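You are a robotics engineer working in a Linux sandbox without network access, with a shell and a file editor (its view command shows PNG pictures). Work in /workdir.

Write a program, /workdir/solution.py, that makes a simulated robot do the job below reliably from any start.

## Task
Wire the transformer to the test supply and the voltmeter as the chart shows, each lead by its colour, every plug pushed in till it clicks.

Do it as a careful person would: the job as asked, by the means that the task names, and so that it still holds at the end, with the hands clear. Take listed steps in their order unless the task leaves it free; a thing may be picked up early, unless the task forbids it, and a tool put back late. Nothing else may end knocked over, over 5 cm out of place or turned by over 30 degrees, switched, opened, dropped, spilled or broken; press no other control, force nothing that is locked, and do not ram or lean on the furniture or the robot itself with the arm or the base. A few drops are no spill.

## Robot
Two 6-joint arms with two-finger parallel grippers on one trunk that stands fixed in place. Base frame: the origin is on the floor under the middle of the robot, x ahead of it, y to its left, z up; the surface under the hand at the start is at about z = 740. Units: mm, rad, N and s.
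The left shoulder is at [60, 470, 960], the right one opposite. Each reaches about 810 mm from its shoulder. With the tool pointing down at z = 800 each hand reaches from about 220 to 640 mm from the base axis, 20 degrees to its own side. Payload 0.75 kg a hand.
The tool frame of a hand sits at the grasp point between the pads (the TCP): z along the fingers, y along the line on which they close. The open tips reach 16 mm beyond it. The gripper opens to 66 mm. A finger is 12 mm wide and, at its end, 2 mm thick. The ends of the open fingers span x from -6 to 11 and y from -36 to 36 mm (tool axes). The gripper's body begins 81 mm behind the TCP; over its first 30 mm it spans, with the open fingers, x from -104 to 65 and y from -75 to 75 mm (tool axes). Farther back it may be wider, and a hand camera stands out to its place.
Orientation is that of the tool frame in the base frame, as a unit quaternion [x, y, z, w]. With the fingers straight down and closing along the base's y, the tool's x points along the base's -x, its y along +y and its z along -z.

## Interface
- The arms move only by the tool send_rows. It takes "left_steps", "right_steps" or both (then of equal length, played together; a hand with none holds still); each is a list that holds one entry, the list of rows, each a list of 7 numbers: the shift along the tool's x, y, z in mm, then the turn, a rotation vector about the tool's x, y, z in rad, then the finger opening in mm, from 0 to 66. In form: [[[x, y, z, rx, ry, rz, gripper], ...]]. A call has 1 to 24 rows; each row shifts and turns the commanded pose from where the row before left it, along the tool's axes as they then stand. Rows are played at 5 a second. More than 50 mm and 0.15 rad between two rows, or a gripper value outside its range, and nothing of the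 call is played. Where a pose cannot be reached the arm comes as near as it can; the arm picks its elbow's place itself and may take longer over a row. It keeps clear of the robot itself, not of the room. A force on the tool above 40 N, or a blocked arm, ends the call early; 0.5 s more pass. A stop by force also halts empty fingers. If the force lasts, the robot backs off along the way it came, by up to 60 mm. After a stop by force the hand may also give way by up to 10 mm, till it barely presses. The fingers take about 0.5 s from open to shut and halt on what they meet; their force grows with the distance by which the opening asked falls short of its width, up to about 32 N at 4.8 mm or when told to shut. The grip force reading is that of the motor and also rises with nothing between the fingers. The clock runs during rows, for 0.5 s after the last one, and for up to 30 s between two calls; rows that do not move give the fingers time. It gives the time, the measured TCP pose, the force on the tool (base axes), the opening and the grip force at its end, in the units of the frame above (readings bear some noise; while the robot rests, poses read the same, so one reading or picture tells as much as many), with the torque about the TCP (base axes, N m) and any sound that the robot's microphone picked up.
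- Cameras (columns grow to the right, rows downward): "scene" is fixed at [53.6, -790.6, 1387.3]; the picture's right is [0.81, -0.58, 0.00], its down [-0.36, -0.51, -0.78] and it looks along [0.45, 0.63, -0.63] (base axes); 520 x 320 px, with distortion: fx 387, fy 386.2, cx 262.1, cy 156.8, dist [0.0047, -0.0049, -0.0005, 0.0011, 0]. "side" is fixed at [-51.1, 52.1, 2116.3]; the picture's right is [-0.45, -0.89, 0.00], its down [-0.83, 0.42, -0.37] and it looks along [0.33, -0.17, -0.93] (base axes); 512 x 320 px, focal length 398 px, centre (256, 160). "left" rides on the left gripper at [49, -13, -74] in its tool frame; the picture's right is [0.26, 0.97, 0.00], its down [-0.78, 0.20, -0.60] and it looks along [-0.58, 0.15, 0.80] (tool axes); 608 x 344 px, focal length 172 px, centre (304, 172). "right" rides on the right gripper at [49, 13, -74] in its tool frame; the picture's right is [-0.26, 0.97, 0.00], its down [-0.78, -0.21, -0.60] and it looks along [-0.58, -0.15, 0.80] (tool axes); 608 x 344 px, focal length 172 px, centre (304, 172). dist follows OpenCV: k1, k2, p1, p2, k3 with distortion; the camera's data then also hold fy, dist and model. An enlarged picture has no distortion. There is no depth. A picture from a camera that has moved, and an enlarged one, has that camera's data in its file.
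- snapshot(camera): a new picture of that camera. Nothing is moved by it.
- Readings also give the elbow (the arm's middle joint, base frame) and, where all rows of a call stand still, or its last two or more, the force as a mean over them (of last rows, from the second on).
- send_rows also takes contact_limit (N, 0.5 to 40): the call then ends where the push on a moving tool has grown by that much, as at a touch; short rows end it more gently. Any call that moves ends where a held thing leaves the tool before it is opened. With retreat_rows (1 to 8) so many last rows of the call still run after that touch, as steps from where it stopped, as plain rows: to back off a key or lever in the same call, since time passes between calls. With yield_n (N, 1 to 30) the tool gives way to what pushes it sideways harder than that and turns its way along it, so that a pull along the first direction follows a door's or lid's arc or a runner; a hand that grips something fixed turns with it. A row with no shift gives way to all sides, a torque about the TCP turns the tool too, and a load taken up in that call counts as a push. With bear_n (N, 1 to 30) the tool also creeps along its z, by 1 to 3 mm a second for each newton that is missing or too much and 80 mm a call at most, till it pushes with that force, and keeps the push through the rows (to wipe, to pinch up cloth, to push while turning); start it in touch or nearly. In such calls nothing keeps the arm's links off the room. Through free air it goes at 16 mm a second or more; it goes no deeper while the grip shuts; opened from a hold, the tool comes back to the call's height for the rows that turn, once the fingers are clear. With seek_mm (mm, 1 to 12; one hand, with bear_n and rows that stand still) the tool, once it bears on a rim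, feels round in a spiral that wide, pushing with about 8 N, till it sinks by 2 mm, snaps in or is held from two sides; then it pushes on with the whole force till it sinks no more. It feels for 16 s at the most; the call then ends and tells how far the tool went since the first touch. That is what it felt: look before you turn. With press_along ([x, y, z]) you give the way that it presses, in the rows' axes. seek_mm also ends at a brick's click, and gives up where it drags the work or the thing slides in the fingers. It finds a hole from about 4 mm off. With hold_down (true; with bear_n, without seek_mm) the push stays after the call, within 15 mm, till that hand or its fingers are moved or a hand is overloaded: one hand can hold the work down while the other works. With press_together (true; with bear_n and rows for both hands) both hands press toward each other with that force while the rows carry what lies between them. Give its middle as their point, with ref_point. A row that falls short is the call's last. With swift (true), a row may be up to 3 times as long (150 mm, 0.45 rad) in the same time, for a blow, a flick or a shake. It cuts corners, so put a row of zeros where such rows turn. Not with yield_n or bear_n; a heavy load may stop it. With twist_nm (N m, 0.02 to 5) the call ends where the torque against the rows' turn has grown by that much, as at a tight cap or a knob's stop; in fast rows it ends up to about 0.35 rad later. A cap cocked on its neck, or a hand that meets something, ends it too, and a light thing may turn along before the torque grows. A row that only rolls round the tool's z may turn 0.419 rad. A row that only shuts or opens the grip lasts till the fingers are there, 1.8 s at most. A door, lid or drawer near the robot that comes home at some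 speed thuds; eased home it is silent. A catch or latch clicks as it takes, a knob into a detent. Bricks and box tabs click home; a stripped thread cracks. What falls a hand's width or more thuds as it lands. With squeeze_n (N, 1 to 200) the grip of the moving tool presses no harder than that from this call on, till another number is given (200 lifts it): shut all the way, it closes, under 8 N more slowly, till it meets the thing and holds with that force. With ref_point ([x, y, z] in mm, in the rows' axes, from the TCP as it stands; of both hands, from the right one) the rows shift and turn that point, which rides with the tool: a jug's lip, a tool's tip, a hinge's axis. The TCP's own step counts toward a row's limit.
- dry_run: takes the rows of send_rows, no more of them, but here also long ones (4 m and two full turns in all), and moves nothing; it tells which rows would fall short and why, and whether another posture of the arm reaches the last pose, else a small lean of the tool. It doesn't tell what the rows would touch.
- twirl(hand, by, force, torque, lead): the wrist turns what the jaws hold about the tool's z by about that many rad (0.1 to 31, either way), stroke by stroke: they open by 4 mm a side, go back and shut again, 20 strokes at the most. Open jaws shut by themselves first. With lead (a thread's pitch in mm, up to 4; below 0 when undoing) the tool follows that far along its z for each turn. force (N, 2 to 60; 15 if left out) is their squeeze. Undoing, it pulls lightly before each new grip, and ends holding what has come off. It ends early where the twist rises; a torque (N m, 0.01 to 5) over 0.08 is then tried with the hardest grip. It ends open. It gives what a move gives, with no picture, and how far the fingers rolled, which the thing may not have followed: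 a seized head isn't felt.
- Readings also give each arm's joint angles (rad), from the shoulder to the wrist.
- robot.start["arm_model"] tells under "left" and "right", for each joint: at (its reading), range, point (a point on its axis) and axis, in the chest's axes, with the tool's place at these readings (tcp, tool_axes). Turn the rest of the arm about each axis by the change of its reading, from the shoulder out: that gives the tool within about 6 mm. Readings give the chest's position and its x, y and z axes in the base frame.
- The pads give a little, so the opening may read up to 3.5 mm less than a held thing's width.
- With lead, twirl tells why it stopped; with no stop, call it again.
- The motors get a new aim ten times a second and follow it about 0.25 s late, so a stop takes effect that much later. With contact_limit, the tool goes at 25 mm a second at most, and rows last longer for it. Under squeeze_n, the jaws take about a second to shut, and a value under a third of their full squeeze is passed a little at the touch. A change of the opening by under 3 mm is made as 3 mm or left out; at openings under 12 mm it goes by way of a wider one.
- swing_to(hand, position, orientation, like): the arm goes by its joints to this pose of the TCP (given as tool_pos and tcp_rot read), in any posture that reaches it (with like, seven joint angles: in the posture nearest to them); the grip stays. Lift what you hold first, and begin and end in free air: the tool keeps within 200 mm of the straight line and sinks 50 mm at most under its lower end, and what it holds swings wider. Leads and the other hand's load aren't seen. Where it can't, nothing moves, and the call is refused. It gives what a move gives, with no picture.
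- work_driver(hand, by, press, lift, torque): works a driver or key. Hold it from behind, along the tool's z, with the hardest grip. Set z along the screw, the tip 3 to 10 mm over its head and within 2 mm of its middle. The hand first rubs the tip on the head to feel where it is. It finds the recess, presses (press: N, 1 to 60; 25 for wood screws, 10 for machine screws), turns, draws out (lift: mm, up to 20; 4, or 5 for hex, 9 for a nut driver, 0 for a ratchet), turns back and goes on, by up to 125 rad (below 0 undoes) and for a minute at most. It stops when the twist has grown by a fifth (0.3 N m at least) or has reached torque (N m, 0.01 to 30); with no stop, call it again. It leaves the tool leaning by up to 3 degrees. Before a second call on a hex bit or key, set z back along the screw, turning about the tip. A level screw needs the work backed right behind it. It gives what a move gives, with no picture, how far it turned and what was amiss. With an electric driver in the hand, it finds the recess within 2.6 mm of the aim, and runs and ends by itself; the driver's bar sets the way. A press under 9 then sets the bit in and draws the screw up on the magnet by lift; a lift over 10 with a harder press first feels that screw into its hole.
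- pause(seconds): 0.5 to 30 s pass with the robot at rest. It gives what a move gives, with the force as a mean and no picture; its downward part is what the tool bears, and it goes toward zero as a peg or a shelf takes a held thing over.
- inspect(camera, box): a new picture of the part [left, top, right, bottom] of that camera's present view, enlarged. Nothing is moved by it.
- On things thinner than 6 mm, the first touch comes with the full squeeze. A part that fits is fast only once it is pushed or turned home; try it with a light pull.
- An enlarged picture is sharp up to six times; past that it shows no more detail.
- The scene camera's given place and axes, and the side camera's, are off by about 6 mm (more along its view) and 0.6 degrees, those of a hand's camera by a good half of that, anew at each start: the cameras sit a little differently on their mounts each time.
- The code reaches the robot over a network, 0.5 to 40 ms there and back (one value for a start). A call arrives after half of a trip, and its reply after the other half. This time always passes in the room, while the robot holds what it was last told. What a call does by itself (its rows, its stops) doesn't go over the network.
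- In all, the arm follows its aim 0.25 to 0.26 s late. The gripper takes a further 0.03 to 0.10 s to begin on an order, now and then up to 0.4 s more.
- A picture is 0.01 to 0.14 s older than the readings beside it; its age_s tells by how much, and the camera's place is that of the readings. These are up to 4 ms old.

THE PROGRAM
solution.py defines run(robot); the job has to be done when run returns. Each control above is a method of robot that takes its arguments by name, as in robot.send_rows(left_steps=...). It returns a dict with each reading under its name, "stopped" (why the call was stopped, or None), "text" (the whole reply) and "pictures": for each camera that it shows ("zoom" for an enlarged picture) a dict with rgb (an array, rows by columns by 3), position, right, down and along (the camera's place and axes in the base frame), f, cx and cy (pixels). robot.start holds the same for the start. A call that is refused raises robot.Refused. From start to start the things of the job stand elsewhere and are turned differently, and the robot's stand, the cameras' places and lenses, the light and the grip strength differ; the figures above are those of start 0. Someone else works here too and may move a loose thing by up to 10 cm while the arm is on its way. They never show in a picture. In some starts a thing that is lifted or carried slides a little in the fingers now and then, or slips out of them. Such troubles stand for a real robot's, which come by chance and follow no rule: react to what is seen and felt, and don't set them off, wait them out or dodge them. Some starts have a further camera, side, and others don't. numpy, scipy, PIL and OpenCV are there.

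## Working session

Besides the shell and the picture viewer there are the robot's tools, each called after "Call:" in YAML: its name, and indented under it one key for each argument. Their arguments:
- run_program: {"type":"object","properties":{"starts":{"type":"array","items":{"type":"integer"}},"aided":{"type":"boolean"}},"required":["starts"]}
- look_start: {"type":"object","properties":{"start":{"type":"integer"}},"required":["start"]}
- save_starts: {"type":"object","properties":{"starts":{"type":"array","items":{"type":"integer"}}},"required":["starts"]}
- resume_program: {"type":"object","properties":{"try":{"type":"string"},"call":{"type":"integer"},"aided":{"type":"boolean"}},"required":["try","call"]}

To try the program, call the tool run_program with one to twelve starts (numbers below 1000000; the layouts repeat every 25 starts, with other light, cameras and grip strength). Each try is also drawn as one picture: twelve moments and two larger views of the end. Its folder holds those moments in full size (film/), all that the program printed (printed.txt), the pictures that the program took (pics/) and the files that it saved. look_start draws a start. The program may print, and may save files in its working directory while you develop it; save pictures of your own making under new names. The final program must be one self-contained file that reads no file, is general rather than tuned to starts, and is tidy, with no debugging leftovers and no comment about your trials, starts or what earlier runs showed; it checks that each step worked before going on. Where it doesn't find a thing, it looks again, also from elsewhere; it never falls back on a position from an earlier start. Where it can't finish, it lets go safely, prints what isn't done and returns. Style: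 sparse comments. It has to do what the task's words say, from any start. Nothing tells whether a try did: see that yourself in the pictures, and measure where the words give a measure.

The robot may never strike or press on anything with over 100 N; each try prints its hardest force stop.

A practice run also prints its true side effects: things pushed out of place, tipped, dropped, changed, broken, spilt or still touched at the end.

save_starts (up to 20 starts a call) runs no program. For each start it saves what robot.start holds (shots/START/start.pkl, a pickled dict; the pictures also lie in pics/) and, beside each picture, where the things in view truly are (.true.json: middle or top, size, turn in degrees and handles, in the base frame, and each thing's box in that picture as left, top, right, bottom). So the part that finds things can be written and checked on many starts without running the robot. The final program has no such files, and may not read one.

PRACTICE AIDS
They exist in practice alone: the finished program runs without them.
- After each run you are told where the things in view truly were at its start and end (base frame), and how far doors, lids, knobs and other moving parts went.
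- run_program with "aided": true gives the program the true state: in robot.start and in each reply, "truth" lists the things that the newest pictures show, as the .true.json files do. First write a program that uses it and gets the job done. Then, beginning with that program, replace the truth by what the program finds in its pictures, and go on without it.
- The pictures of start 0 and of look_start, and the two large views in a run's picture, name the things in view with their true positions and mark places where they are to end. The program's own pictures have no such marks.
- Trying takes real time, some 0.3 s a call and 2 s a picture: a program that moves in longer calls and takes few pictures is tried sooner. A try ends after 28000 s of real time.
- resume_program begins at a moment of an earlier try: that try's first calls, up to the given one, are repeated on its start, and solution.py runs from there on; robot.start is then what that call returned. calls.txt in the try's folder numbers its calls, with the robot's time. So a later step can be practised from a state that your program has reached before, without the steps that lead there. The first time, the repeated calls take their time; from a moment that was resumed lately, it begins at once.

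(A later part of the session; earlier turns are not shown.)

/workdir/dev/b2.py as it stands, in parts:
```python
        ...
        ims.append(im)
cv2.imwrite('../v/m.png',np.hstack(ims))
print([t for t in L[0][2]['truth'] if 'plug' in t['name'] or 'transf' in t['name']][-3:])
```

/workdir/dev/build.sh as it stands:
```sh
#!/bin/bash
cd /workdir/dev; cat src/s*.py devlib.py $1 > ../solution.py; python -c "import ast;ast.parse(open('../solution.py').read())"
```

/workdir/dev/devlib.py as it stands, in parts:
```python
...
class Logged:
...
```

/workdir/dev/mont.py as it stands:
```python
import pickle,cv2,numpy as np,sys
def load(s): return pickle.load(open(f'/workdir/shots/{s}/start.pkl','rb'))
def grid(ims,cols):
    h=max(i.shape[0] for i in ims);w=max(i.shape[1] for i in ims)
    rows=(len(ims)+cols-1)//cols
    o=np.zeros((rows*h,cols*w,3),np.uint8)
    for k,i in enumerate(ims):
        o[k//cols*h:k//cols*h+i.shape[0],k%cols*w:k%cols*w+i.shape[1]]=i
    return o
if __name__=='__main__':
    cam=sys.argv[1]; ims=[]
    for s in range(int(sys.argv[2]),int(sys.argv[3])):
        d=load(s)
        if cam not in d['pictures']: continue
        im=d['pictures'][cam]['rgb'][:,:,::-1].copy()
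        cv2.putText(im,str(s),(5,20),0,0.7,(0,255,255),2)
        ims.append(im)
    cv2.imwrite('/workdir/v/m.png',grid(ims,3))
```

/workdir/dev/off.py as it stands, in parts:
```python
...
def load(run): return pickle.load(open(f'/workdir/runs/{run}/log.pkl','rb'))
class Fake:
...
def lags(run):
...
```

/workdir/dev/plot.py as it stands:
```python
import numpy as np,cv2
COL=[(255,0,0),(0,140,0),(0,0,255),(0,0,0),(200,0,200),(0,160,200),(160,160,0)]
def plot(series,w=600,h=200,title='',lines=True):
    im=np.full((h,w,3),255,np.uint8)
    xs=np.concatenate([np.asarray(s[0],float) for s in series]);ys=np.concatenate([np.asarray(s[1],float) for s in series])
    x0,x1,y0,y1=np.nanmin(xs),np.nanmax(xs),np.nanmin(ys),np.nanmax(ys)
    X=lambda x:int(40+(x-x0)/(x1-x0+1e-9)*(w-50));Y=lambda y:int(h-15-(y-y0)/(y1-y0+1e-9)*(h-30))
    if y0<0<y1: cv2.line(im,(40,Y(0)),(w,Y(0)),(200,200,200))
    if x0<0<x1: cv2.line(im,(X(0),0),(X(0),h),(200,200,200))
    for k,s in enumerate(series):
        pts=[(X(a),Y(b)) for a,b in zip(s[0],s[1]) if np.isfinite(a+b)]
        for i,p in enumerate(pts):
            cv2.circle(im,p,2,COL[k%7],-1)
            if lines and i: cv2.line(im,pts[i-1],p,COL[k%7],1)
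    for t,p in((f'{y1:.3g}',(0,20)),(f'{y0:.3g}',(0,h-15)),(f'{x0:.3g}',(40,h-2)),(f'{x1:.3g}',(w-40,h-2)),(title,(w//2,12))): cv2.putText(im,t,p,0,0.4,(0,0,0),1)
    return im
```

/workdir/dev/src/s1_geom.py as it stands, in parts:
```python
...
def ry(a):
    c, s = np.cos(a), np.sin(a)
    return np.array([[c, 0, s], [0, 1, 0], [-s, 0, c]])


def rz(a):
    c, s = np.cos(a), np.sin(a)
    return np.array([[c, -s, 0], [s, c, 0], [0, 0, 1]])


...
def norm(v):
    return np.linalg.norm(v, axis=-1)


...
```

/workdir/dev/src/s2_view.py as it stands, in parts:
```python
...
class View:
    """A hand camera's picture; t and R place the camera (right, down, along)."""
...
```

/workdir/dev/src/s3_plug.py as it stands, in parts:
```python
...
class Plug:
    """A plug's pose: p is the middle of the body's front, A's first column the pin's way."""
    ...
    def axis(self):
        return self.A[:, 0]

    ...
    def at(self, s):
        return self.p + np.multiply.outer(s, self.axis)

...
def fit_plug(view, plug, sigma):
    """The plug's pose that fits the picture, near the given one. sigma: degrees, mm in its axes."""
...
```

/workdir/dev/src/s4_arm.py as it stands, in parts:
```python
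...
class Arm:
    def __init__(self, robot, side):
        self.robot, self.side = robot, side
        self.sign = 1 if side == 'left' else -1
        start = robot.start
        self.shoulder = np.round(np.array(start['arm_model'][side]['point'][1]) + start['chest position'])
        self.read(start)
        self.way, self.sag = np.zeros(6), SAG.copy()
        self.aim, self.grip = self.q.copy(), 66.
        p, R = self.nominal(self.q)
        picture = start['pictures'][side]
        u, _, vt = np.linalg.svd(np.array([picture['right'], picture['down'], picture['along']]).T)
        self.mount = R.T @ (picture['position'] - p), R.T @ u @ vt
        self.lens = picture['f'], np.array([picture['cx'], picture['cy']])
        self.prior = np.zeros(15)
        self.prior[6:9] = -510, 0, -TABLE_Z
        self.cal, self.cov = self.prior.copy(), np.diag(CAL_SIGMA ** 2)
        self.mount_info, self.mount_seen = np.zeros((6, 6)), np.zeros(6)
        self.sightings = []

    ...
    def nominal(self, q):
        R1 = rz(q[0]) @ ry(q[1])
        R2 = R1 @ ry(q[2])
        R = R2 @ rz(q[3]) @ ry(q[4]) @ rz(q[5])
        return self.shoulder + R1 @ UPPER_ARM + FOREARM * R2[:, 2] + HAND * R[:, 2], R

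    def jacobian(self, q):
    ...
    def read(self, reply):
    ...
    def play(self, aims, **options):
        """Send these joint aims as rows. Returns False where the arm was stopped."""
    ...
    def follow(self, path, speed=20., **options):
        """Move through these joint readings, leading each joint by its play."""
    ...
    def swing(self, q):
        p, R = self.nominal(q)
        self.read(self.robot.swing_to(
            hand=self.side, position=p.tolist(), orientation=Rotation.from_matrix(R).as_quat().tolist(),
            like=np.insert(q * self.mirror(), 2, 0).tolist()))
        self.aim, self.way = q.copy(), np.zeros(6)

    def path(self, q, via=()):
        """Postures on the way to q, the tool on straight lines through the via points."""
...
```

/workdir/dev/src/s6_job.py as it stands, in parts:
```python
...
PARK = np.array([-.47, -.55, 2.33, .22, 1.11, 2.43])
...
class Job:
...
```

```bash
cd /workdir; grep -v '^$' runs/011_start3/printed.txt | tail -n +62 | grep -v '  see\|  near\|held tip\|  down' | sed 's/ (the readings.*//; s/the force on the tool passed its limit//' | cut -c1-400 | head -70
```

```text
TROUBLE no loose brown plug is to be seen 299
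TROUBLE no loose brown plug is to be seen 389
TROUBLE no loose brown plug is to be seen 479
TROUBLE no loose brown plug is to be seen 569
green [-77.  25.   5.] -10 -> transformer earth ('left', 30, 0) t 307.4 576
TROUBLE the green plug is not where it was 580
green [-77.  26.   5.] -10 -> transformer earth ('left', 30, 0) t 322.5 589
TROUBLE the green plug is not where it was 592
green [-77.  25.   5.] -10 -> transformer earth ('left', 30, 0) t 329.6 601
TROUBLE the green plug is not where it was 604
green [-77.  26.   5.] -10 -> transformer earth ('left', 30, 0) t 336.5 613
TROUBLE the green plug is not where it was 616
green [-77.  26.   6.] -10 -> transformer earth ('left', 30, 0) t 343.5 625
TROUBLE the green plug is not where it was 628
green [-77.  25.   5.] -10 -> transformer earth ('left', 30, 0) t 350.4 637
TROUBLE the green plug is not where it was 640
blue [-142.  226.    5.] -15 -> supply N ('left', 25, 16) t 360.9 658
  hole [-0.5  0.2 -0.5] (np.int64(144), np.int64(157)) roll -5 [-0.53  0.39  2.04  0.31  0.37  2.27]
  push False [-16.    0.2   7. ] 0:1.2,-0.1,-0.2,-3 3:1.3,0.0,-0.3,2 6:1.2,0.1,-0.1,6 9:1.3,0.1,-0.6,4 12:1.6,0.2,-0.6,-4 E[-0.4 -0.5 -3.9] y1 p-0/15
  hole [-0.4  0.3  0.1] (np.int64(131), np.int64(141)) roll -10 [-0.43  0.42  1.91 -0.17  0.57  2.77]
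  STOP 731 stopped in row 1 (left hand):  at 40 N
  push False [-2.1  1.4  4.7] 0:0.9,0.9,-0.7,-2 0:0.9,1.1,-1.2,-4 3:1.0,1.0,-1.4,3 6:1.0,1.0,-1.4,-8 9:1.6,0.5,-1.5,0 11:2.1,0.5,-1.3,1 14:2.2,0.4,-1.2,-13 17:3.4,0.1,-1.0,-10 18:6.6,0.1,1.4,-14 18:18.0,0.6,8.9,-5 18:27.3,1.7,13.0,10 E[10.6  0.3 -0.5] y2 p1/67
TROUBLE the plug does not lie in the fingers as it should 739
blue [-97. 189.   6.] -8 -> supply N ('left', 30, 8) t 415.3 753
  hole [-0.1  0.  -0.3] (np.int64(187), np.int64(199)) roll 5 [-0.63  0.42  2.07  0.93  0.41  1.65]
  push True [-28.1  10.5   5.2] 0:-0.5,-0.2,-0.3,0 0:0.5,-0.2,0.2,-4 1:0.6,-0.1,-0.2,-10 4:0.7,-0.1,-0.3,-9 7:3.9,-0.0,1.0,-3 7:5.9,0.2,0.8,-7 7:7.5,0.0,0.4,-10 7:9.0,-0.0,0.4,-13 7:9.2,-0.1,0.2,-16 10:9.7,0.0,0.1,-16 13:10.4,-0.0,-0.4,-14 15:11.7,0.1,-0.5,-18 15:13.4,-0.1,-0.7,-18 E[-1.1 -0.8 -3.9] y0 p-0/2
blue [-104.  324.    7.] 36 -> primary 0 ('left', 30, 0) t 446.3 811
  hole [-0.2 -0.3  0.1] (np.int64(193), np.int64(225)) roll -0 [-0.87  0.66  1.55  0.53  0.69  1.83]
  push True [-22.6   6.2   3.5] 0:0.4,1.0,-0.0,1 0:0.7,0.8,0.1,-4 3:0.7,0.7,-0.2,-9 6:5.2,0.1,0.6,-6 6:7.8,-0.0,0.2,-8 6:8.6,-0.1,0.3,-13 8:9.0,-0.1,0.3,-9 11:9.4,0.1,-0.0,-18 13:10.0,-0.0,-0.2,-12 16:10.2,0.0,-0.2,-19 19:13.9,-0.1,-0.6,-10 E[-0.6 -0.9 -3.6] y-0 p0/1
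black [ -49. -225.    6.] -8 -> voltmeter COM ('right', 30, 0) t 483.9 868
  hole [0.2 0.1 0.4] (np.int64(101), np.int64(105)) roll -5 [ 0.85  0.64  1.6  -0.6   0.73 -1.97]
  push False [-27.2  -7.7   6.8] 0:-0.1,0.2,-0.0,-3 2:-0.1,0.2,-0.1,-2 5:-0.1,0.2,-0.0,-2 8:-0.0,0.3,-0.2,-11 11:0.1,0.7,-0.6,-11 14:0.2,0.8,-0.7,-16 E[-1.   0.5 -2.1] y-0 p-0/4
  hole [ 0.4 -0.   0.7] (np.int64(113), np.int64(119)) roll -5 [ 0.85  0.65  1.58 -0.57  0.75 -2.02]
  push False [-15.9  -1.2   2.6] 0:-0.3,0.3,-0.0,6 0:-0.3,0.2,-0.2,6 3:-0.3,0.4,-0.3,-4 6:-0.2,0.7,-0.6,3 9:-0.2,0.7,-0.6,-0 12:-0.2,0.9,-0.7,-4 E[-1.2  0.4 -1.9] y-1 p-0/5
  hole [0.2 0.1 0.5] (np.int64(118), np.int64(119)) roll -5 [ 0.84  0.65  1.57 -0.56  0.75 -2.02]
  push True [-22.  -11.1   3. ] 0:-0.4,0.4,0.9,1 0:0.6,-0.0,0.8,-2 1:0.6,0.1,0.9,-4 4:2.6,-0.2,2.0,-3 4:6.1,-0.2,1.8,-3 4:8.1,-0.1,1.9,-6 4:8.6,0.2,1.6,-10 7:9.2,0.1,1.2,-10 9:9.3,0.1,1.0,-6 12:10.7,0.1,0.3,-0 12:12.7,-0.0,0.4,-10 E[-1.5 -0.3 -2.3] y-1 p0/2
black [ -58. -295.    7.] -16 -> secondary 0 ('right', 30, 0) t 539.0 979
  hole [0.3 0.  0.2] (np.int64(249), np.int64(320)) roll 25 [ 0.93  0.82  1.32 -0.32  0.4  -1.93]
  push False [-30.9 -23.2   6.3] 0:-1.3,0.1,0.1,-3 1:-0.1,0.2,0.3,-2 2:-0.0,0.3,0.3,-9 5:0.5,0.8,-0.6,-13 8:3.6,-0.4,-0.0,-9 8:6.1,-0.2,-0.1,-11 8:7.3,0.2,-0.2,-15 8:8.1,0.1,-0.4,-17 10:8.6,0.3,-0.7,-20 E[-0.5 -0.2 -2.3] y-1 p-0/1
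  STOP 1025 stopped in row 4 (right hand):  at 40 N
  STOP 1026 stopped in row 3 (right hand):  at 40 N
  go room -8 [ 0.98  0.74  1.42 -0.37  0.41 -1.85] [ -91.  107. -169.  150.   11. -228.]
TROUBLE the plug slipped out of the fingers 1027
TROUBLE no loose black plug is to be seen 1154
TROUBLE no loose black plug is to be seen 1276
TROUBLE no loose black plug is to be seen 1402
TROUBLE no loose black plug is to be seen 1526
red [-97. -95.   6.] -4 -> secondary 24 V ('right', 30, 0) t 792.5 1533
  hole [-0.3 -0.4 -0.2] (np.int64(196), np.int64(210)) roll 10 [ 0.94  0.73  1.47 -0.7   0.58 -1.75]
  push False [-21.4  -7.2   4.3] 0:-2.0,0.1,-1.0,-1 2:-1.5,0.3,-1.1,-6 5:-1.5,0.4,-0.9,-5 8:-1.2,1.0,-0.1,-2 11:-1.1,1.5,-0.1,-7 14:-0.5,0.8,-0.8,-11 E[-2.2 -1.2  3. ] y1 p-0/1
  hole [0.3 0.  0.1] (np.int64(196), np.int64(212)) roll 10 [ 0.93  0.73  1.47 -0.65  0.58 -1.79]
  push False [-17.8  -1.5   3.8] 0:-2.0,1.3,-0.4,3 3:-2.0,1.1,-0.7,3 6:-1.6,0.2,-0.7,-4 9:-1.3,0.5,0.1,-6 12:-0.8,1.0,0.5,-1 E[-2.  -1.4  3.7] y-1 p-0/3
TROUBLE the plug does not lie in the fingers as it should 1609
red [-100. -168.    6.] -19 -> secondary 24 V ('right', 30, 0) t 851.4 1623
  hole [0.  0.2 0.3] (np.int64(183), np.int64(201)) roll 10 [ 0.9   0.73  1.45 -0.45  0.6  -1.97]
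  push False [-30.3 -22.4   7.2] 0:-1.4,-0.0,0.5,1 0:0.4,-0.1,0.4,4 0:0.5,-0.0,0.3,-4 3:0.5,-0.0,0.2,-3 6:0.6,0.1,0.2,2 9:5.3,-0.6,1.2,3 9:8.0,-0.2,1.1,-9 9:9.2,-0.4,0.8,-13 10:9.5,-0.2,0.4,-17 E[-0.9 -0.3 -2.1] y-1 p-0/3
  STOP 1667 stopped in row 4 (right hand):  at 40 N
  STOP 1668 stopped in row 3 (right hand):  at 40 N
  go room -9 [ 0.95  0.65  1.52 -0.47  0.62 -1.92] [ -90.  113. -162.   68.   -4. -147.]
  STOP 1669 stopped in row 3 (right hand):  at 40 N
  go room -4 [ 0.95  0.65  1.52 -0.47  0.62 -1.92] [ -83.   89. -132.   32.  -11. -118.]
TROUBLE the plug slipped out of the fingers 1670
red [-74. -92.   6.] -12 -> secondary 24 V ('right', 30, 0) t 927.6 1778
TROUBLE the red plug is not where it was 1782
red [-74. -94.   7.] -14 -> secondary 24 V ('right', 30, 8) t 984.1 1896
TROUBLE the red plug is not where it was 1900
red [-74. -94.   7.] -14 -> secondary 24 V ('right', 30, 8) t 1041.6 2016
TROUBLE the red plug is not where it was 2020
red [-74. -93.   7.] -12 -> secondary 24 V ('right', 30, 0) t 1098.5 2130
TROUBLE the red plug is not where it was 2134
```

```bash
cd /workdir/dev; cat > b3.py <<'E'
exec(open('off.py').read())
# usage: b3.py run logindex... (plug notes at or after the index)
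L=load(sys.argv[1]);ims=[]
idx=[i for i,e in enumerate(L) if e[0]=='plug']
want=[]
for x in sys.argv[2:]:
    if '-' in x: a,b=map(int,x.split('-'));want+=[i for i in idx if a<=i<=b]
    else: want.append(min(i for i in idx if i>=int(x)))
for i in want:
    n,kw,r=L[i]
    v=View(L[i-1][2]['pictures']['zoom'],kw['t'],kw['R']);v.mask=kw['mask']
    pl=fit_plug(v,Plug(kw['colour'],kw['p'],kw['A']),kw['sigma']);d=pl.debug
    im=v.rgb[:,:,::-1].astype(np.uint8).copy()
    im[cv2.morphologyEx(v.mask,cv2.MORPH_GRADIENT,np.ones((2,2),np.uint8))>0]=(255,255,0)
    for a,b,ok in zip(d['uv'],d['found'],d['ok']):
        cv2.circle(im,tuple(np.int32(a+.5)),1,(0,255,255))
        if ok: cv2.circle(im,tuple(np.int32(b+.5)),1,(255,0,255))
    cv2.putText(im,f'{i} {pl.score:.2f} {pl.fit:.2f}',(110,20),0,.6,(0,0,255),2)
    ims.append(im[:,104:504])
cv2.imwrite('../v/m.png',cv2.resize(grid(ims,5),None,fx=.75,fy=.75,interpolation=cv2.INTER_AREA))
E
python b3.py 011_start3 20-90
```

```text
(no output)
```

View /workdir/v/m.png

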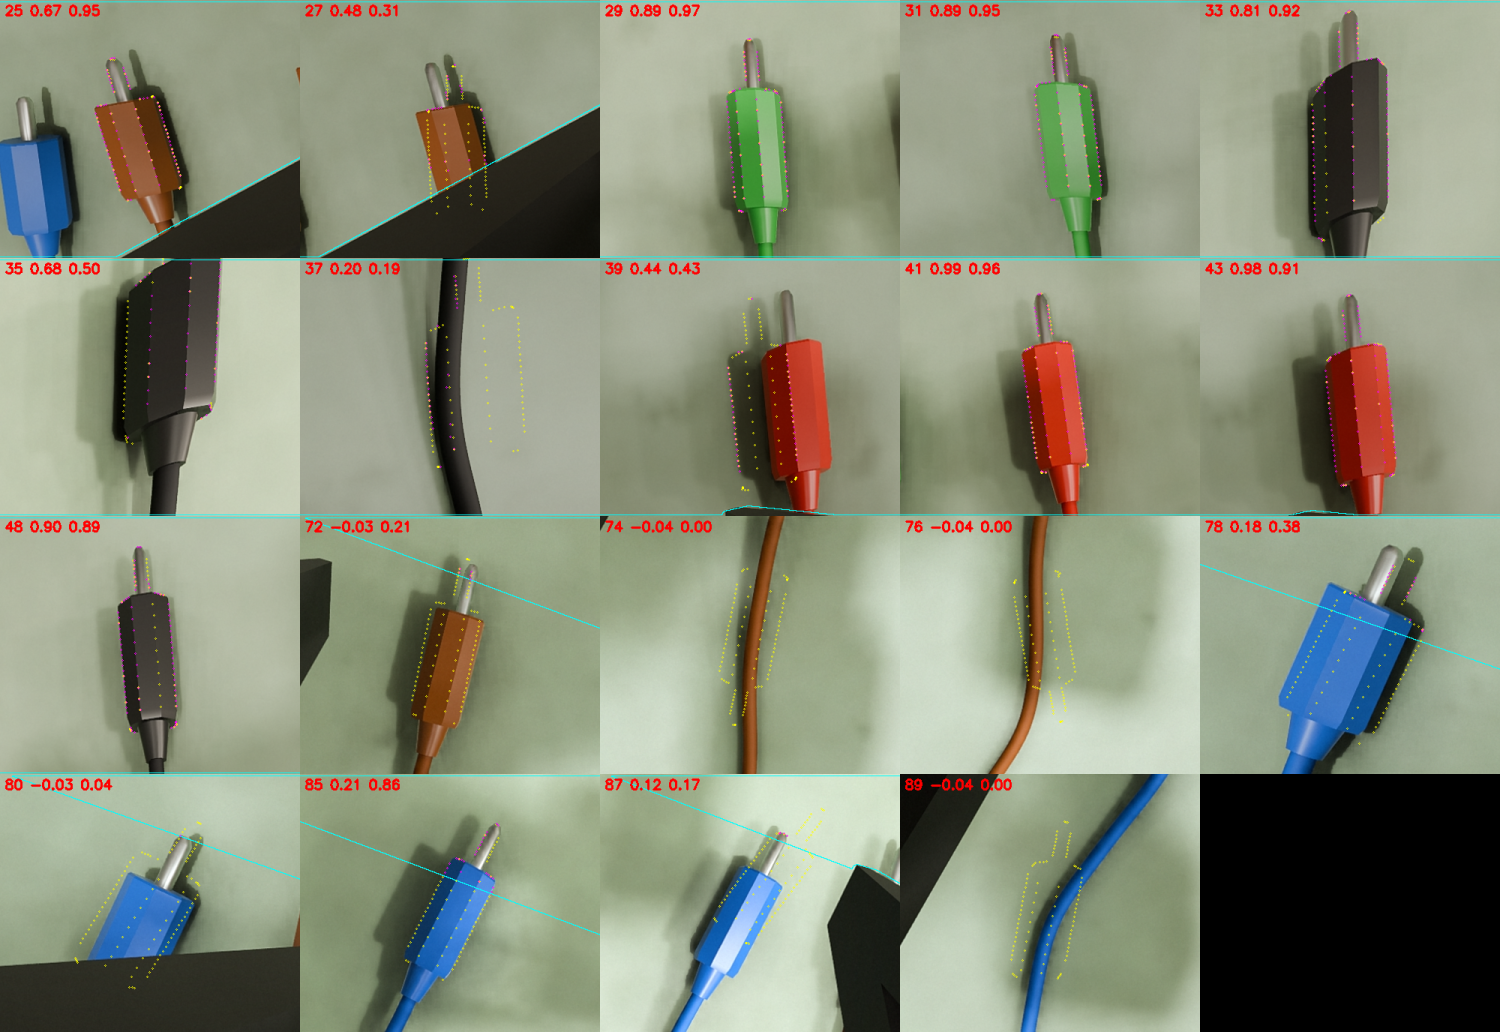

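```bash
cd /workdir/dev; cat > c4.py <<'E'
exec(open('off.py').read())
L=load(sys.argv[1]);lo,hi=int(sys.argv[2]),int(sys.argv[3])
for i,(n,kw,r) in enumerate(L):
    if n=='push' and lo<=i<=hi:
        r=L[i-1][2];h='left' if 'left_steps' in L[i-1][1] else 'right'
        w=np.r_[r[h+'_force'],1000*np.array(r[h+'_moment'])];J=kw['J']
        tau=-J.T@w/1000
        if kw['force']==0 and L[i-2][0]!='push': print('q',kw['q'],'Jx',J[0].round(),'rate',(1000*np.linalg.solve(J,np.r_[1,0,0,0,0,0])).round(1));q0=kw['q']
        print(i,'%2.0f'%kw['force'],kw['tip'].round(1),'dq',((kw['q']-q0)*1000).round().astype(int),'lead',((kw['aim']-kw['q'])*1000).round().astype(int),'tau',tau.round(1),'F',w[:3].round().astype(int));q0=kw['q']
E
python c4.py 011_start3 170 206; python c4.py 011_start3 995 1024
```

```text
q [-0.49  0.43  2.    0.65  0.42  2.04] Jx [ 167. -142. -359.   64.  -90.    0.] rate [ 1.3  1.9 -3.7 -2.9  0.9  4.2]
179  0 [-0.  -0.2 -0.7] dq [0 0 0 0 0 0] lead [  8  -4 -21 -16  13  23] tau [ 0.7 -0.2 -5.4  0.6 -1.9 -0.1] F [-16   6   5]
181  2 [ 0.3  0.2 -0.1] dq [  0   1  -8 -13  13  15] lead [ 11  -6 -18  -3  -1  11] tau [ 0.6 -0.7 -4.7  0.5 -1.6 -0.1] F [-14   5   3]
183  5 [0.6 0.3 0. ] dq [ 1  0  0 -2 -1  1] lead [ 14  -8 -19   5  -6   8] tau [ 1.2 -0.1 -4.1  0.6 -1.8 -0. ] F [-13   2   5]
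185  8 [1.2 0.4 0.3] dq [ 0  0  0  6 -2 -7] lead [ 17 -11 -21   5 -11  12] tau [ 1.9  0.6 -4.1  0.8 -1.7  0.1] F [-15   1   7]
187 10 [3.7 0.8 1.3] dq [ 6  0 -1  1 -9 11] lead [ 14 -12 -22   6  -6   3] tau [ 1.4 -2.7 -5.5  0.9 -1.9  0. ] F [-13   2  -1]
189 10 [4.8 0.4 1.2] dq [ 2  2 -3 -5 -2 10] lead [ 14  -7 -30   3  -1   3] tau [ 1.5 -2.1 -8.   1.  -3.  -0.1] F [-21   5   3]
191 11 [6.8 0.4 1.3] dq [ 2  4 -6 -1 -1 -1] lead [ 14  -7 -31   1   2   6] tau [ 1.6 -2.2 -7.7  1.2 -2.9  0.1] F [-20   4   3]
193 11 [8.3 0.5 0.9] dq [ 1  4 -6  0  2 -3] lead [ 14  -6 -35  -6   6  18] tau [ 1.7 -1.2 -9.3  1.2 -3.3 -0. ] F [-28   7   7]
195 11 [9.1 0.6 0.2] dq [  1   5 -13 -27  15  25] lead [ 14  -7 -30  13  -5   4] tau [  1.2  -1.5 -10.2   1.3  -3.8   0. ] F [-30   9   7]
197 13 [9.6 0.4 0. ] dq [ -2   2  -2  10   3 -10] lead [ 18  -9 -31   8 -11  13] tau [ 1.8 -0.6 -8.   1.3 -3.3  0.2] F [-25   5   8]
199 16 [ 9.8  0.4 -0.1] dq [ 0  1 -1  0  1 -1] lead [ 22 -12 -33  10 -16  17] tau [  2.5  -1.9 -10.8   1.5  -4.2   0. ] F [-32   6   7]
201 19 [10.   0.2 -0.3] dq [  3   0  -1 -13  -2  18] lead [ 23 -14 -33  27 -20   2] tau [  3.1  -2.2 -11.6   1.7  -4.6   0. ] F [-34   6   8]
203 22 [10.1  0.5 -0.1] dq [ 2 -1  0 -4  0  8] lead [ 24 -16 -35  38 -25 -10] tau [  3.   -3.9 -13.8   2.   -5.1   0. ] F [-38   8   5]
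q [ 0.89  0.87  1.22 -0.22  0.45 -2.07] Jx [-486. -106. -198.  -72.  -72.   -0.] rate [-1.5  2.1 -4.2  2.8  1.8 -3.9]
1006  0 [-1.3  0.1  0.1] dq [0 0 0 0 0 0] lead [ -1 -13 -18   4  -1  -5] tau [-0.1 -1.2 -5.1 -0.1 -2.8  0.1] F [-14 -16   3]
1008  1 [-0.1  0.2  0.3] dq [ -2   1  -3   7  -1 -10] lead [ -4 -13 -20  -2   1   1] tau [-0.9  0.2 -3.9 -0.2 -2.5  0. ] F [-13 -13   5]
1010  2 [-0.   0.3  0.3] dq [-1  1 -2  6  1 -2] lead [ -7 -11 -24  -8   3   2] tau [-0.6 -0.8 -6.6 -0.2 -3.7 -0. ] F [-20 -21   6]
1012  5 [ 0.5  0.8 -0.6] dq [ 1  5 -7 -3  4  3] lead [-16 -17 -20 -10  -2   2] tau [-2.  -1.  -7.7 -0.6 -4.3 -0.1] F [-24 -23   7]
1014  8 [ 3.6 -0.4 -0. ] dq [ -4   2  -2 -12  -5   6] lead [-20 -21 -19  -2   1  -5] tau [-2.8 -1.8 -6.5 -0.6 -3.6  0. ] F [-20 -16   4]
1016  8 [ 6.1 -0.2 -0.1] dq [ -4   6 -12  10   6 -11] lead [-21 -19 -24   2   5 -11] tau [-3.4 -2.3 -7.2 -0.7 -3.6  0.1] F [-22 -18   3]
1018  8 [ 7.3  0.2 -0.2] dq [ -2   5 -11   9   8  -7] lead [-23 -18 -26   4   6 -18] tau [-3.7 -2.  -7.8 -0.8 -4.1 -0. ] F [-26 -21   5]
1020  8 [ 8.1  0.1 -0.4] dq [ -3   3  -7  13   8 -17] lead [-25 -18 -26  -5   1  -8] tau [-4.  -1.6 -8.1 -0.8 -4.4  0. ] F [-28 -22   6]
1022 10 [ 8.6  0.3 -0.7] dq [-1  3 -7  6  7 -6] lead [-30 -21 -22 -12  -7  -3] tau [-5.1 -1.8 -8.8 -1.  -4.8 -0. ] F [-31 -23   6]
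```

```bash
cd /workdir/dev; cat > c5.py <<'E'
exec(open('off.py').read())
L=load('011_start3');A={h:Arm(Fake(L),h) for h in('left','right')};D=[]
for i,(n,kw,r) in enumerate(L):
    if n in('send_rows','swing_to'):
        h=kw.get('hand') or ('left' if 'left_steps' in kw else 'right');a=A[h];q0=a.q.copy();a.read(r)
        if n=='send_rows' and a.gap>20 and not r['stopped'] and a.nominal(a.q)[0][2]>790:
            rows=np.array(kw[h+'_steps'][0]);p,R=a.nominal(a.q);J=a.jacobian(a.q)
            d=rows[-2:].sum(0);dq=np.linalg.solve(J,np.r_[R@d[:3],R@d[3:6]])
            if abs(a.q[4])>.2: D.append((h,a.q.copy(),dq,J,np.array(r[h+'_force']),np.array(r[h+'_moment']),a.q-q0))
print(len(D))
for h in A:
  E=[d for d in D if d[0]==h and (abs(d[2][:3])>.008).all()]
  for mode in('v6','v3','w100','w300'):
    M=[];y=[]
    for _,q,dq,J,F,Mo,_ in E:
        Jv=J[:3]/1000
        if mode=='v3': Jv=Jv*[1,1,1,0,0,0]
        if mode[0]=='v': P=np.linalg.solve(Jv@Jv.T+1e-4*np.eye(3),Jv)
        else:
            Jf=np.r_[Jv,J[3:]];lam=np.diag([1e-4]*3+[float(mode[1:])/300]*3);P=np.linalg.solve(Jf@Jf.T+lam,Jf)[:3]
        M.append(np.c_[-P*np.sign(dq),np.eye(3)]);y.append(F)
    M=np.vstack(M);y=np.concatenate(y);c=np.linalg.lstsq(M,y,rcond=None)[0]
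    print(h,len(E),mode,c,'res %.2f of %.2f'%((y-M@c).std(),y.std()),np.std([d[5] for d in E],0))
E
python c5.py
```

```text
279
left 133 v6 [ 0.66  0.93  4.88  0.71  0.14 -0.    0.18  0.46 -0.89] res 2.93 of 8.25 [0.24 0.19 0.16]
left 133 v3 [ 0.37  0.74  3.03  0.    0.    0.    0.25  0.4  -0.9 ] res 3.18 of 8.25 [0.24 0.19 0.16]
left 133 w100 [ 0.62  1.61  3.18  0.64  0.23 -0.09  0.    0.33 -0.96] res 1.57 of 8.25 [0.24 0.19 0.16]
left 133 w300 [ 0.68  1.33  3.94  0.65  0.18 -0.04  0.07  0.41 -0.88] res 2.15 of 8.25 [0.24 0.19 0.16]
right 95 v6 [-0.17  1.01  4.5   0.43  0.28 -0.    1.    1.23 -0.81] res 2.84 of 8.20 [0.24 0.18 0.17]
right 95 v3 [-0.03  1.25  2.66  0.    0.    0.    0.85  0.94 -0.81] res 2.86 of 8.20 [0.24 0.18 0.17]
right 95 w100 [ 0.34  2.01  2.96  0.96 -0.54  0.35  0.87  0.35 -1.46] res 1.50 of 8.20 [0.24 0.18 0.17]
right 95 w300 [ 0.03  1.72  3.64  1.01 -0.5   1.46  0.99  1.   -1.16] res 2.07 of 8.20 [0.24 0.18 0.17]
```

```bash
cd /workdir/dev; cat > c6.py <<'E'
exec(open('off.py').read())
L=load('011_start3');D=[]
a=Arm(Fake(L),'left')
O=lags('011_start3')
push={i-1 for i,e in enumerate(L) if e[0]=='push'}
for h in('left','right'):
  E=[o for o in O if o[2]==h and abs(o[3][4])>.25 and abs(o[5]).max()<.07 and o[1]=='send_rows']
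  for lam in(.01,.03,.1,.3,1):
    M=[];y=[];isp=[]
    for i,_,_,q,dq,lead,F in E:
        J=a.jacobian(q);Jf=np.r_[J[:3]/1000,J[3:]];P=np.linalg.solve(Jf@Jf.T+np.diag([1e-4]*3+[lam]*3),Jf)[:3]
        g=np.r_[0,Jf[2,1:3],0,0,0]
        M.append(np.c_[-P*lead,P[:,1:3],P[:,1:3]*g[1:3]]);y.append(F);isp+=[i in push]*3
    M=np.vstack(M);y=np.concatenate(y);c=np.linalg.lstsq(M,y,rcond=None)[0];isp=np.array(isp)
    print(h,len(E),lam,c.round(1),'res %.2f push %.2f of %.2f'%((y-M@c).std(),(y-M@c)[isp].std(),y.std()))
E
python c6.py
```

```text
left 66 0.01 [149.  117.4 213.6  -6.6  25.4 -18.1  -0.4  -0.2   4.1   4.2] res 3.09 push 3.68 of 10.53
left 66 0.03 [155.4 115.9 224.3 -12.6  27.6 -22.2  -0.3  -0.2   4.    4.3] res 3.06 push 3.60 of 10.53
left 66 0.1 [166.9 114.1 249.6 -16.9  31.8 -40.6  -0.2  -0.2   3.8   4.1] res 3.02 push 3.40 of 10.53
left 66 0.3 [163.3 112.3 285.9   8.   57.  -69.5  -0.1  -0.6   3.2   2.9] res 3.05 push 3.15 of 10.53
left 66 1 [120.  109.8 319.2 113.6 103.9 -32.7  -0.2  -1.    2.4   1.1] res 3.20 push 2.99 of 10.53
right 113 0.01 [107.8 144.1 106.9 -21.9 -58.1 -13.2   2.7  -2.3  12.8  -7.3] res 3.85 push 4.32 of 9.42
right 113 0.03 [111.1 144.  113.8 -26.3 -62.9 -15.3   2.6  -2.5  12.6  -8. ] res 3.89 push 4.32 of 9.42
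right 113 0.1 [116.3 143.4 132.8 -27.5 -74.6 -23.2   2.6  -3.1  12.3  -9.9] res 4.00 push 4.34 of 9.42
right 113 0.3 [101.3 139.9 165.1  47.  -51.1 -18.2   1.9  -4.4  10.8 -13.8] res 4.24 push 4.27 of 9.42
right 113 1 [ 72.6 130.1 222.1 150.8  93.3  55.1  -0.3  -5.7   6.6 -17.2] res 4.42 push 3.89 of 9.42
```

```bash
cd /workdir/dev; cat > exp7.py <<'E'
def main(robot):
    j=Job(robot);a=j.arms[1]
    for b in j.arms: b.swing(PARK*[b.sign,1,1,b.sign,1,b.sign])
    q=np.array([.89,.55,1.35,-.22,.55,-2.07]);j.active=a;a.follow(a.path(q))
    for k,step,n in((2,.003,9),(1,.005,9),(0,.002,7),(4,.003,7)):
        e=np.eye(6)[k];a.play([a.aim-.03*e,a.aim-.06*e]);q0=a.q.copy();a0=a.aim.copy();print('joint',k,a.jacobian(a.q)[:3,k])
        out=[]
        for m in range(n+1):
            a.play([a0+m*step*e]);r=robot.pause(seconds=.5);a.read(r)
            out.append('%d:%.1f %s'%(m*step*1000,(a.q-q0)[k]*1000,a.force.round(1)))
        print(' | '.join(out))
def run(robot):
    r=Logged(robot);main(r);print('\n'*3000)
E
./build.sh exp7.py
```

```text
(no output)
```

Call:
run_program:
  starts: [3]
  aided: true

```text
start 3: the program ran to its end; ended at 77 s after 79 calls; force stops 0; side effects: none; picture: runs/012_start3/film.png
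truly, at the start (base frame, mm): brown lead middle [275.0, 200.0, 743.0]; brown plug middle [382.0, 232.0, 746.0], turned -92.0 degrees; brown plug middle [380.0, 160.0, 746.0], turned -92.0 degrees; blue lead middle [285.0, 336.0, 743.0]; blue plug middle [397.0, 344.0, 746.0], turned -105.0 degrees; blue plug middle [379.0, 274.0, 746.0], turned -105.0 degrees; green lead middle [332.0, 55.0, 743.0]; green plug middle [443.0, 72.0, 746.0], turned -100.0 degrees; green plug middle [431.0, 2.0, 746.0], turned -100.0 degrees; black lead middle [362.0, -200.0, 743.0]; black plug middle [472.0, -178.0, 746.0], turned -97.0 degrees; black plug middle [462.0, -249.0, 746.0], turned -97.0 degrees; red lead middle [315.0, -75.0, 743.0]; red plug middle [423.0, -48.0, 746.0], turned -95.0 degrees; red plug middle [418.0, -120.0, 746.0], turned -95.0 degrees; rewound transformer middle [587.0, 50.0, 792.0], turned -90.0 degrees
truly, at the end (base frame, mm): brown lead middle [275.0, 200.0, 743.0]; brown plug middle [382.0, 232.0, 746.0], turned -92.0 degrees; brown plug middle [380.0, 160.0, 746.0], turned -92.0 degrees; blue lead middle [285.0, 336.0, 743.0]; blue plug middle [397.0, 344.0, 746.0], turned -105.0 degrees; blue plug middle [379.0, 274.0, 746.0], turned -105.0 degrees; green lead middle [332.0, 55.0, 743.0]; green plug middle [443.0, 72.0, 746.0], turned -100.0 degrees; green plug middle [431.0, 2.0, 746.0], turned -100.0 degrees; black lead middle [362.0, -200.0, 743.0]; black plug middle [472.0, -178.0, 746.0], turned -97.0 degrees; black plug middle [462.0, -249.0, 746.0], turned -97.0 degrees; red lead middle [315.0, -75.0, 743.0]; red plug middle [423.0, -48.0, 746.0], turned -95.0 degrees; red plug middle [418.0, -120.0, 746.0], turned -95.0 degrees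; rewound transformer middle [587.0, 50.0, 792.0], turned -90.0 degrees
```

```bash
cd /workdir; grep -v '^$' runs/012_start3/printed.txt
```

```text
joint 2 [-144.38 -178.58 -422.89]
0:-3.2 [ -8.1 -11.   -0.6] | 3:-3.0 [-0.4 -2.2  2.2] | 6:-5.3 [-7.1 -9.6 -0.2] | 9:-4.7 [-0.3 -2.   1.7] | 12:1.4 [6.  4.9 4.9] | 15:4.1 [5.3 5.7 4. ] | 18:7.7 [5.6 6.6 4.5] | 21:13.5 [5.5 6.5 3.2] | 24:17.0 [1.5 2.1 3.3] | 27:17.6 [0.4 0.8 0.9]
joint 1 [  -1.32   -1.64 -630.14]
0:-2.1 [ 5.5  5.3 -5.4] | 5:-3.0 [ 5.5  6.2 -3. ] | 10:-3.2 [ 0.4 -0.9 -5.4] | 15:-4.3 [ 4.8  4.6 -0.1] | 20:-3.6 [-0.9 -2.7 -1.9] | 25:-4.2 [1.9 0.9 0.5] | 30:-4.4 [-5.8 -7.3 -1.3] | 35:-4.3 [1.6 1.7 2.9] | 40:-0.1 [-8.2 -8.3 -0.2] | 45:0.6 [-0.3  1.3  3.6]
joint 0 [-454.   439.1    0. ]
0:-0.8 [-1.9  0.   3.8] | 2:-0.9 [2.7 2.  3.5] | 4:-0.5 [-3.9 -6.1  1.6] | 6:-0.4 [-3.1 -4.7  2.1] | 8:1.4 [-5.9 -8.2 -0.3] | 10:2.4 [-7.5 -8.8  0.9] | 12:5.2 [-1.  -1.9  3. ] | 14:7.8 [-1.  -2.7  1.3]
joint 4 [ -62.86 -129.49 -138.43]
0:-0.1 [-1.5 -3.1  1.5] | 3:-0.8 [-2.7 -3.2  0.8] | 6:-1.5 [-3.3 -1.9  1.8] | 9:9.8 [-9.9 -9.7 -1.6] | 12:9.9 [-5.1 -6.2  0.3] | 15:12.8 [-3.1 -5.2  1.1] | 18:12.3 [-1.  -2.8  2.1] | 21:13.7 [-1.4 -2.1  2.4]
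```

```bash
cd /workdir/dev; cat > c7.py <<'E'
exec(open('off.py').read())
def items(run):
    L=load(run);T=None;tr=[t for t in L[0][2]['truth'] if 'transf' in t['name']][0];o=np.array(tr['centre'])+[-68,-3.5,0];o[2]=740
    for i,(n,kw,r) in enumerate(L):
        if r and r.get('truth'): T=r['truth']
        if n=='plug':
            v=View(L[i-1][2]['pictures']['zoom'],kw['t'],kw['R']);v.mask=kw['mask']
            g=Plug(kw['colour'],kw['p'],kw['A']);c=[t for t in T if t['name']==g.colour+' plug']
            if not c: continue
            t=min(c,key=lambda t:norm(np.array(t['centre'])-o-g.at(-13)))
            if norm(np.array(t['centre'])-o-g.at(-13))<12: yield i,v,g,kw.get('sigma'),np.array(t['centre'])-o,90-t['tilt']
if __name__=='__main__':
  S={}
  for i,v,g,sig,c,pitch in items('011_start3'):
    held=sig[5]!=1.5 and sig[1]!=3 or sig[2]<1 or sig[1]==2
    held=sig[2]<4
    f=fit_plug(v,g,sig)
    if f.fit<.7: continue
    est=np.degrees(np.arcsin(f.axis[2]))
    if held and sig[1]>2: print(i,g.colour[:3],'est %.1f true %d'%(est,-pitch),'Ez %.1f'%(f.at(-13.2)[2]-c[2]),end=' | ')
    # refit with the true pitch
    A=rz(np.radians(f.yaw))@ry(np.radians(pitch))@(ry(-np.radians(-est))@rz(-np.radians(f.yaw))@f.A)
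    g2=Plug(g.colour,f.at(-15)+15*A[:,0],A);f2=fit_plug(v,g2,[2,.01,1,1,.5,1.5]);d=f2.debug;e=d['e']
    sc=v.f/((f2.at(-10)-v.t)@v.R[:,2])
    for k in np.nonzero(d['ok']&(abs(d['r'])<3))[0]:
        key=e.part[k]+(str(int(-e.P[k,0]//10)) if e.part[k]=='side' else '')
        if e.part[k] in('side','facet','pin'): key+='L' if e.P[k,1]>0 else 'R'
        S.setdefault((held,key),[]).append(d['r'][k]/sc)
    S.setdefault((held,'Ez'),[]).append(f2.at(-13.2)[2]-c[2])
  print()
  for k in sorted(S): print(k,len(S[k]),'%.3f %.3f'%(np.median(S[k]),np.std(S[k])),end=' ; ')
E
python c7.py
```

```text
112 bro est 0.1 true -3 Ez -2.2 | 115 bro est 0.5 true -3 Ez -2.4 | 121 bro est 0.1 true -4 Ez -2.8 | 165 bro est 1.2 true -3 Ez -3.1 | 168 bro est 0.4 true -4 Ez -2.9 | 174 bro est 0.0 true -5 Ez -3.5 | 671 blu est 1.3 true -2 Ez -2.5 | 674 blu est 0.0 true -4 Ez -3.0 | 680 blu est 1.5 true -13 Ez -3.9 | 699 blu est 0.5 true -15 Ez -4.2 | 702 blu est 0.1 true -15 Ez -3.6 | 708 blu est 0.7 true -15 Ez -4.2 | 766 blu est 1.2 true -3 Ez -2.8 | 769 blu est 0.1 true -4 Ez -3.0 | 775 blu est 0.4 true -4 Ez -2.9 | 824 blu est 1.1 true -3 Ez -2.0 | 827 blu est 0.3 true -4 Ez -2.2 | 833 blu est 0.3 true -4 Ez -1.9 | 881 bla est 1.0 true -3 Ez -1.4 | 884 bla est -0.2 true -4 Ez -1.1 | 890 bla est 0.1 true -4 Ez -0.9 | 910 bla est 1.0 true -3 Ez -1.7 | 913 bla est 0.4 true -4 Ez -1.4 | 919 bla est 0.7 true -4 Ez -1.1 | 938 bla est -0.4 true -5 Ez -1.9 | 941 bla est 0.3 true -4 Ez -1.1 | 947 bla est 0.1 true -4 Ez -1.6 | 992 bla est 0.8 true -3 Ez -1.6 | 995 bla est 0.4 true -3 Ez -1.1 | 1001 bla est 0.0 true -3 Ez -1.3 | 1548 red est -1.5 true -2 Ez 3.0 | 1551 red est 0.7 true 0 Ez 3.2 | 1557 red est 0.2 true -1 Ez 3.3 | 1577 red est 0.7 true 0 Ez 2.6 | 1580 red est 0.3 true -1 Ez 2.9 | 1586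 red est 0.1 true -1 Ez 3.1 | 1605 red est -1.6 true -3 Ez 2.1 | 1636 red est 1.2 true -3 Ez -1.8 | 1639 red est 0.0 true -4 Ez -1.4 | 1645 red est 0.3 true -4 Ez -1.8 | 
(False, 'Ez') 44 -0.972 1.203 ; (False, 'facetL') 372 -0.006 0.033 ; (False, 'facetR') 419 0.010 0.047 ; (False, 'front') 392 -0.017 0.069 ; (False, 'pinL') 321 -0.003 0.113 ; (False, 'pinR') 275 0.007 0.114 ; (False, 'rear') 266 -0.057 0.112 ; (False, 'side0L') 277 0.024 0.044 ; (False, 'side0R') 289 0.004 0.036 ; (False, 'side1L') 297 0.021 0.049 ; (False, 'side1R') 328 0.017 0.025 ; (False, 'side2L') 183 0.009 0.050 ; (False, 'side2R') 202 0.013 0.054 ; (False, 'tip') 41 0.054 0.141 ; (True, 'Ez') 48 -1.829 2.040 ; (True, 'facetL') 386 -0.015 0.044 ; (True, 'facetR') 367 0.016 0.029 ; (True, 'front') 347 -0.009 0.042 ; (True, 'pinL') 376 -0.007 0.117 ; (True, 'pinR') 358 -0.030 0.132 ; (True, 'rear') 110 -0.014 0.025 ; (True, 'side0L') 329 0.006 0.056 ; (True, 'side0R') 308 0.012 0.023 ; (True, 'side1L') 222 0.003 0.146 ; (True, 'side1R') 183 0.005 0.130 ; (True, 'side2L') 53 -0.056 0.162 ; (True, 'side2R') 1 -0.152 0.000 ; (True, 'tip') 58 0.145 0.119 ; 
```

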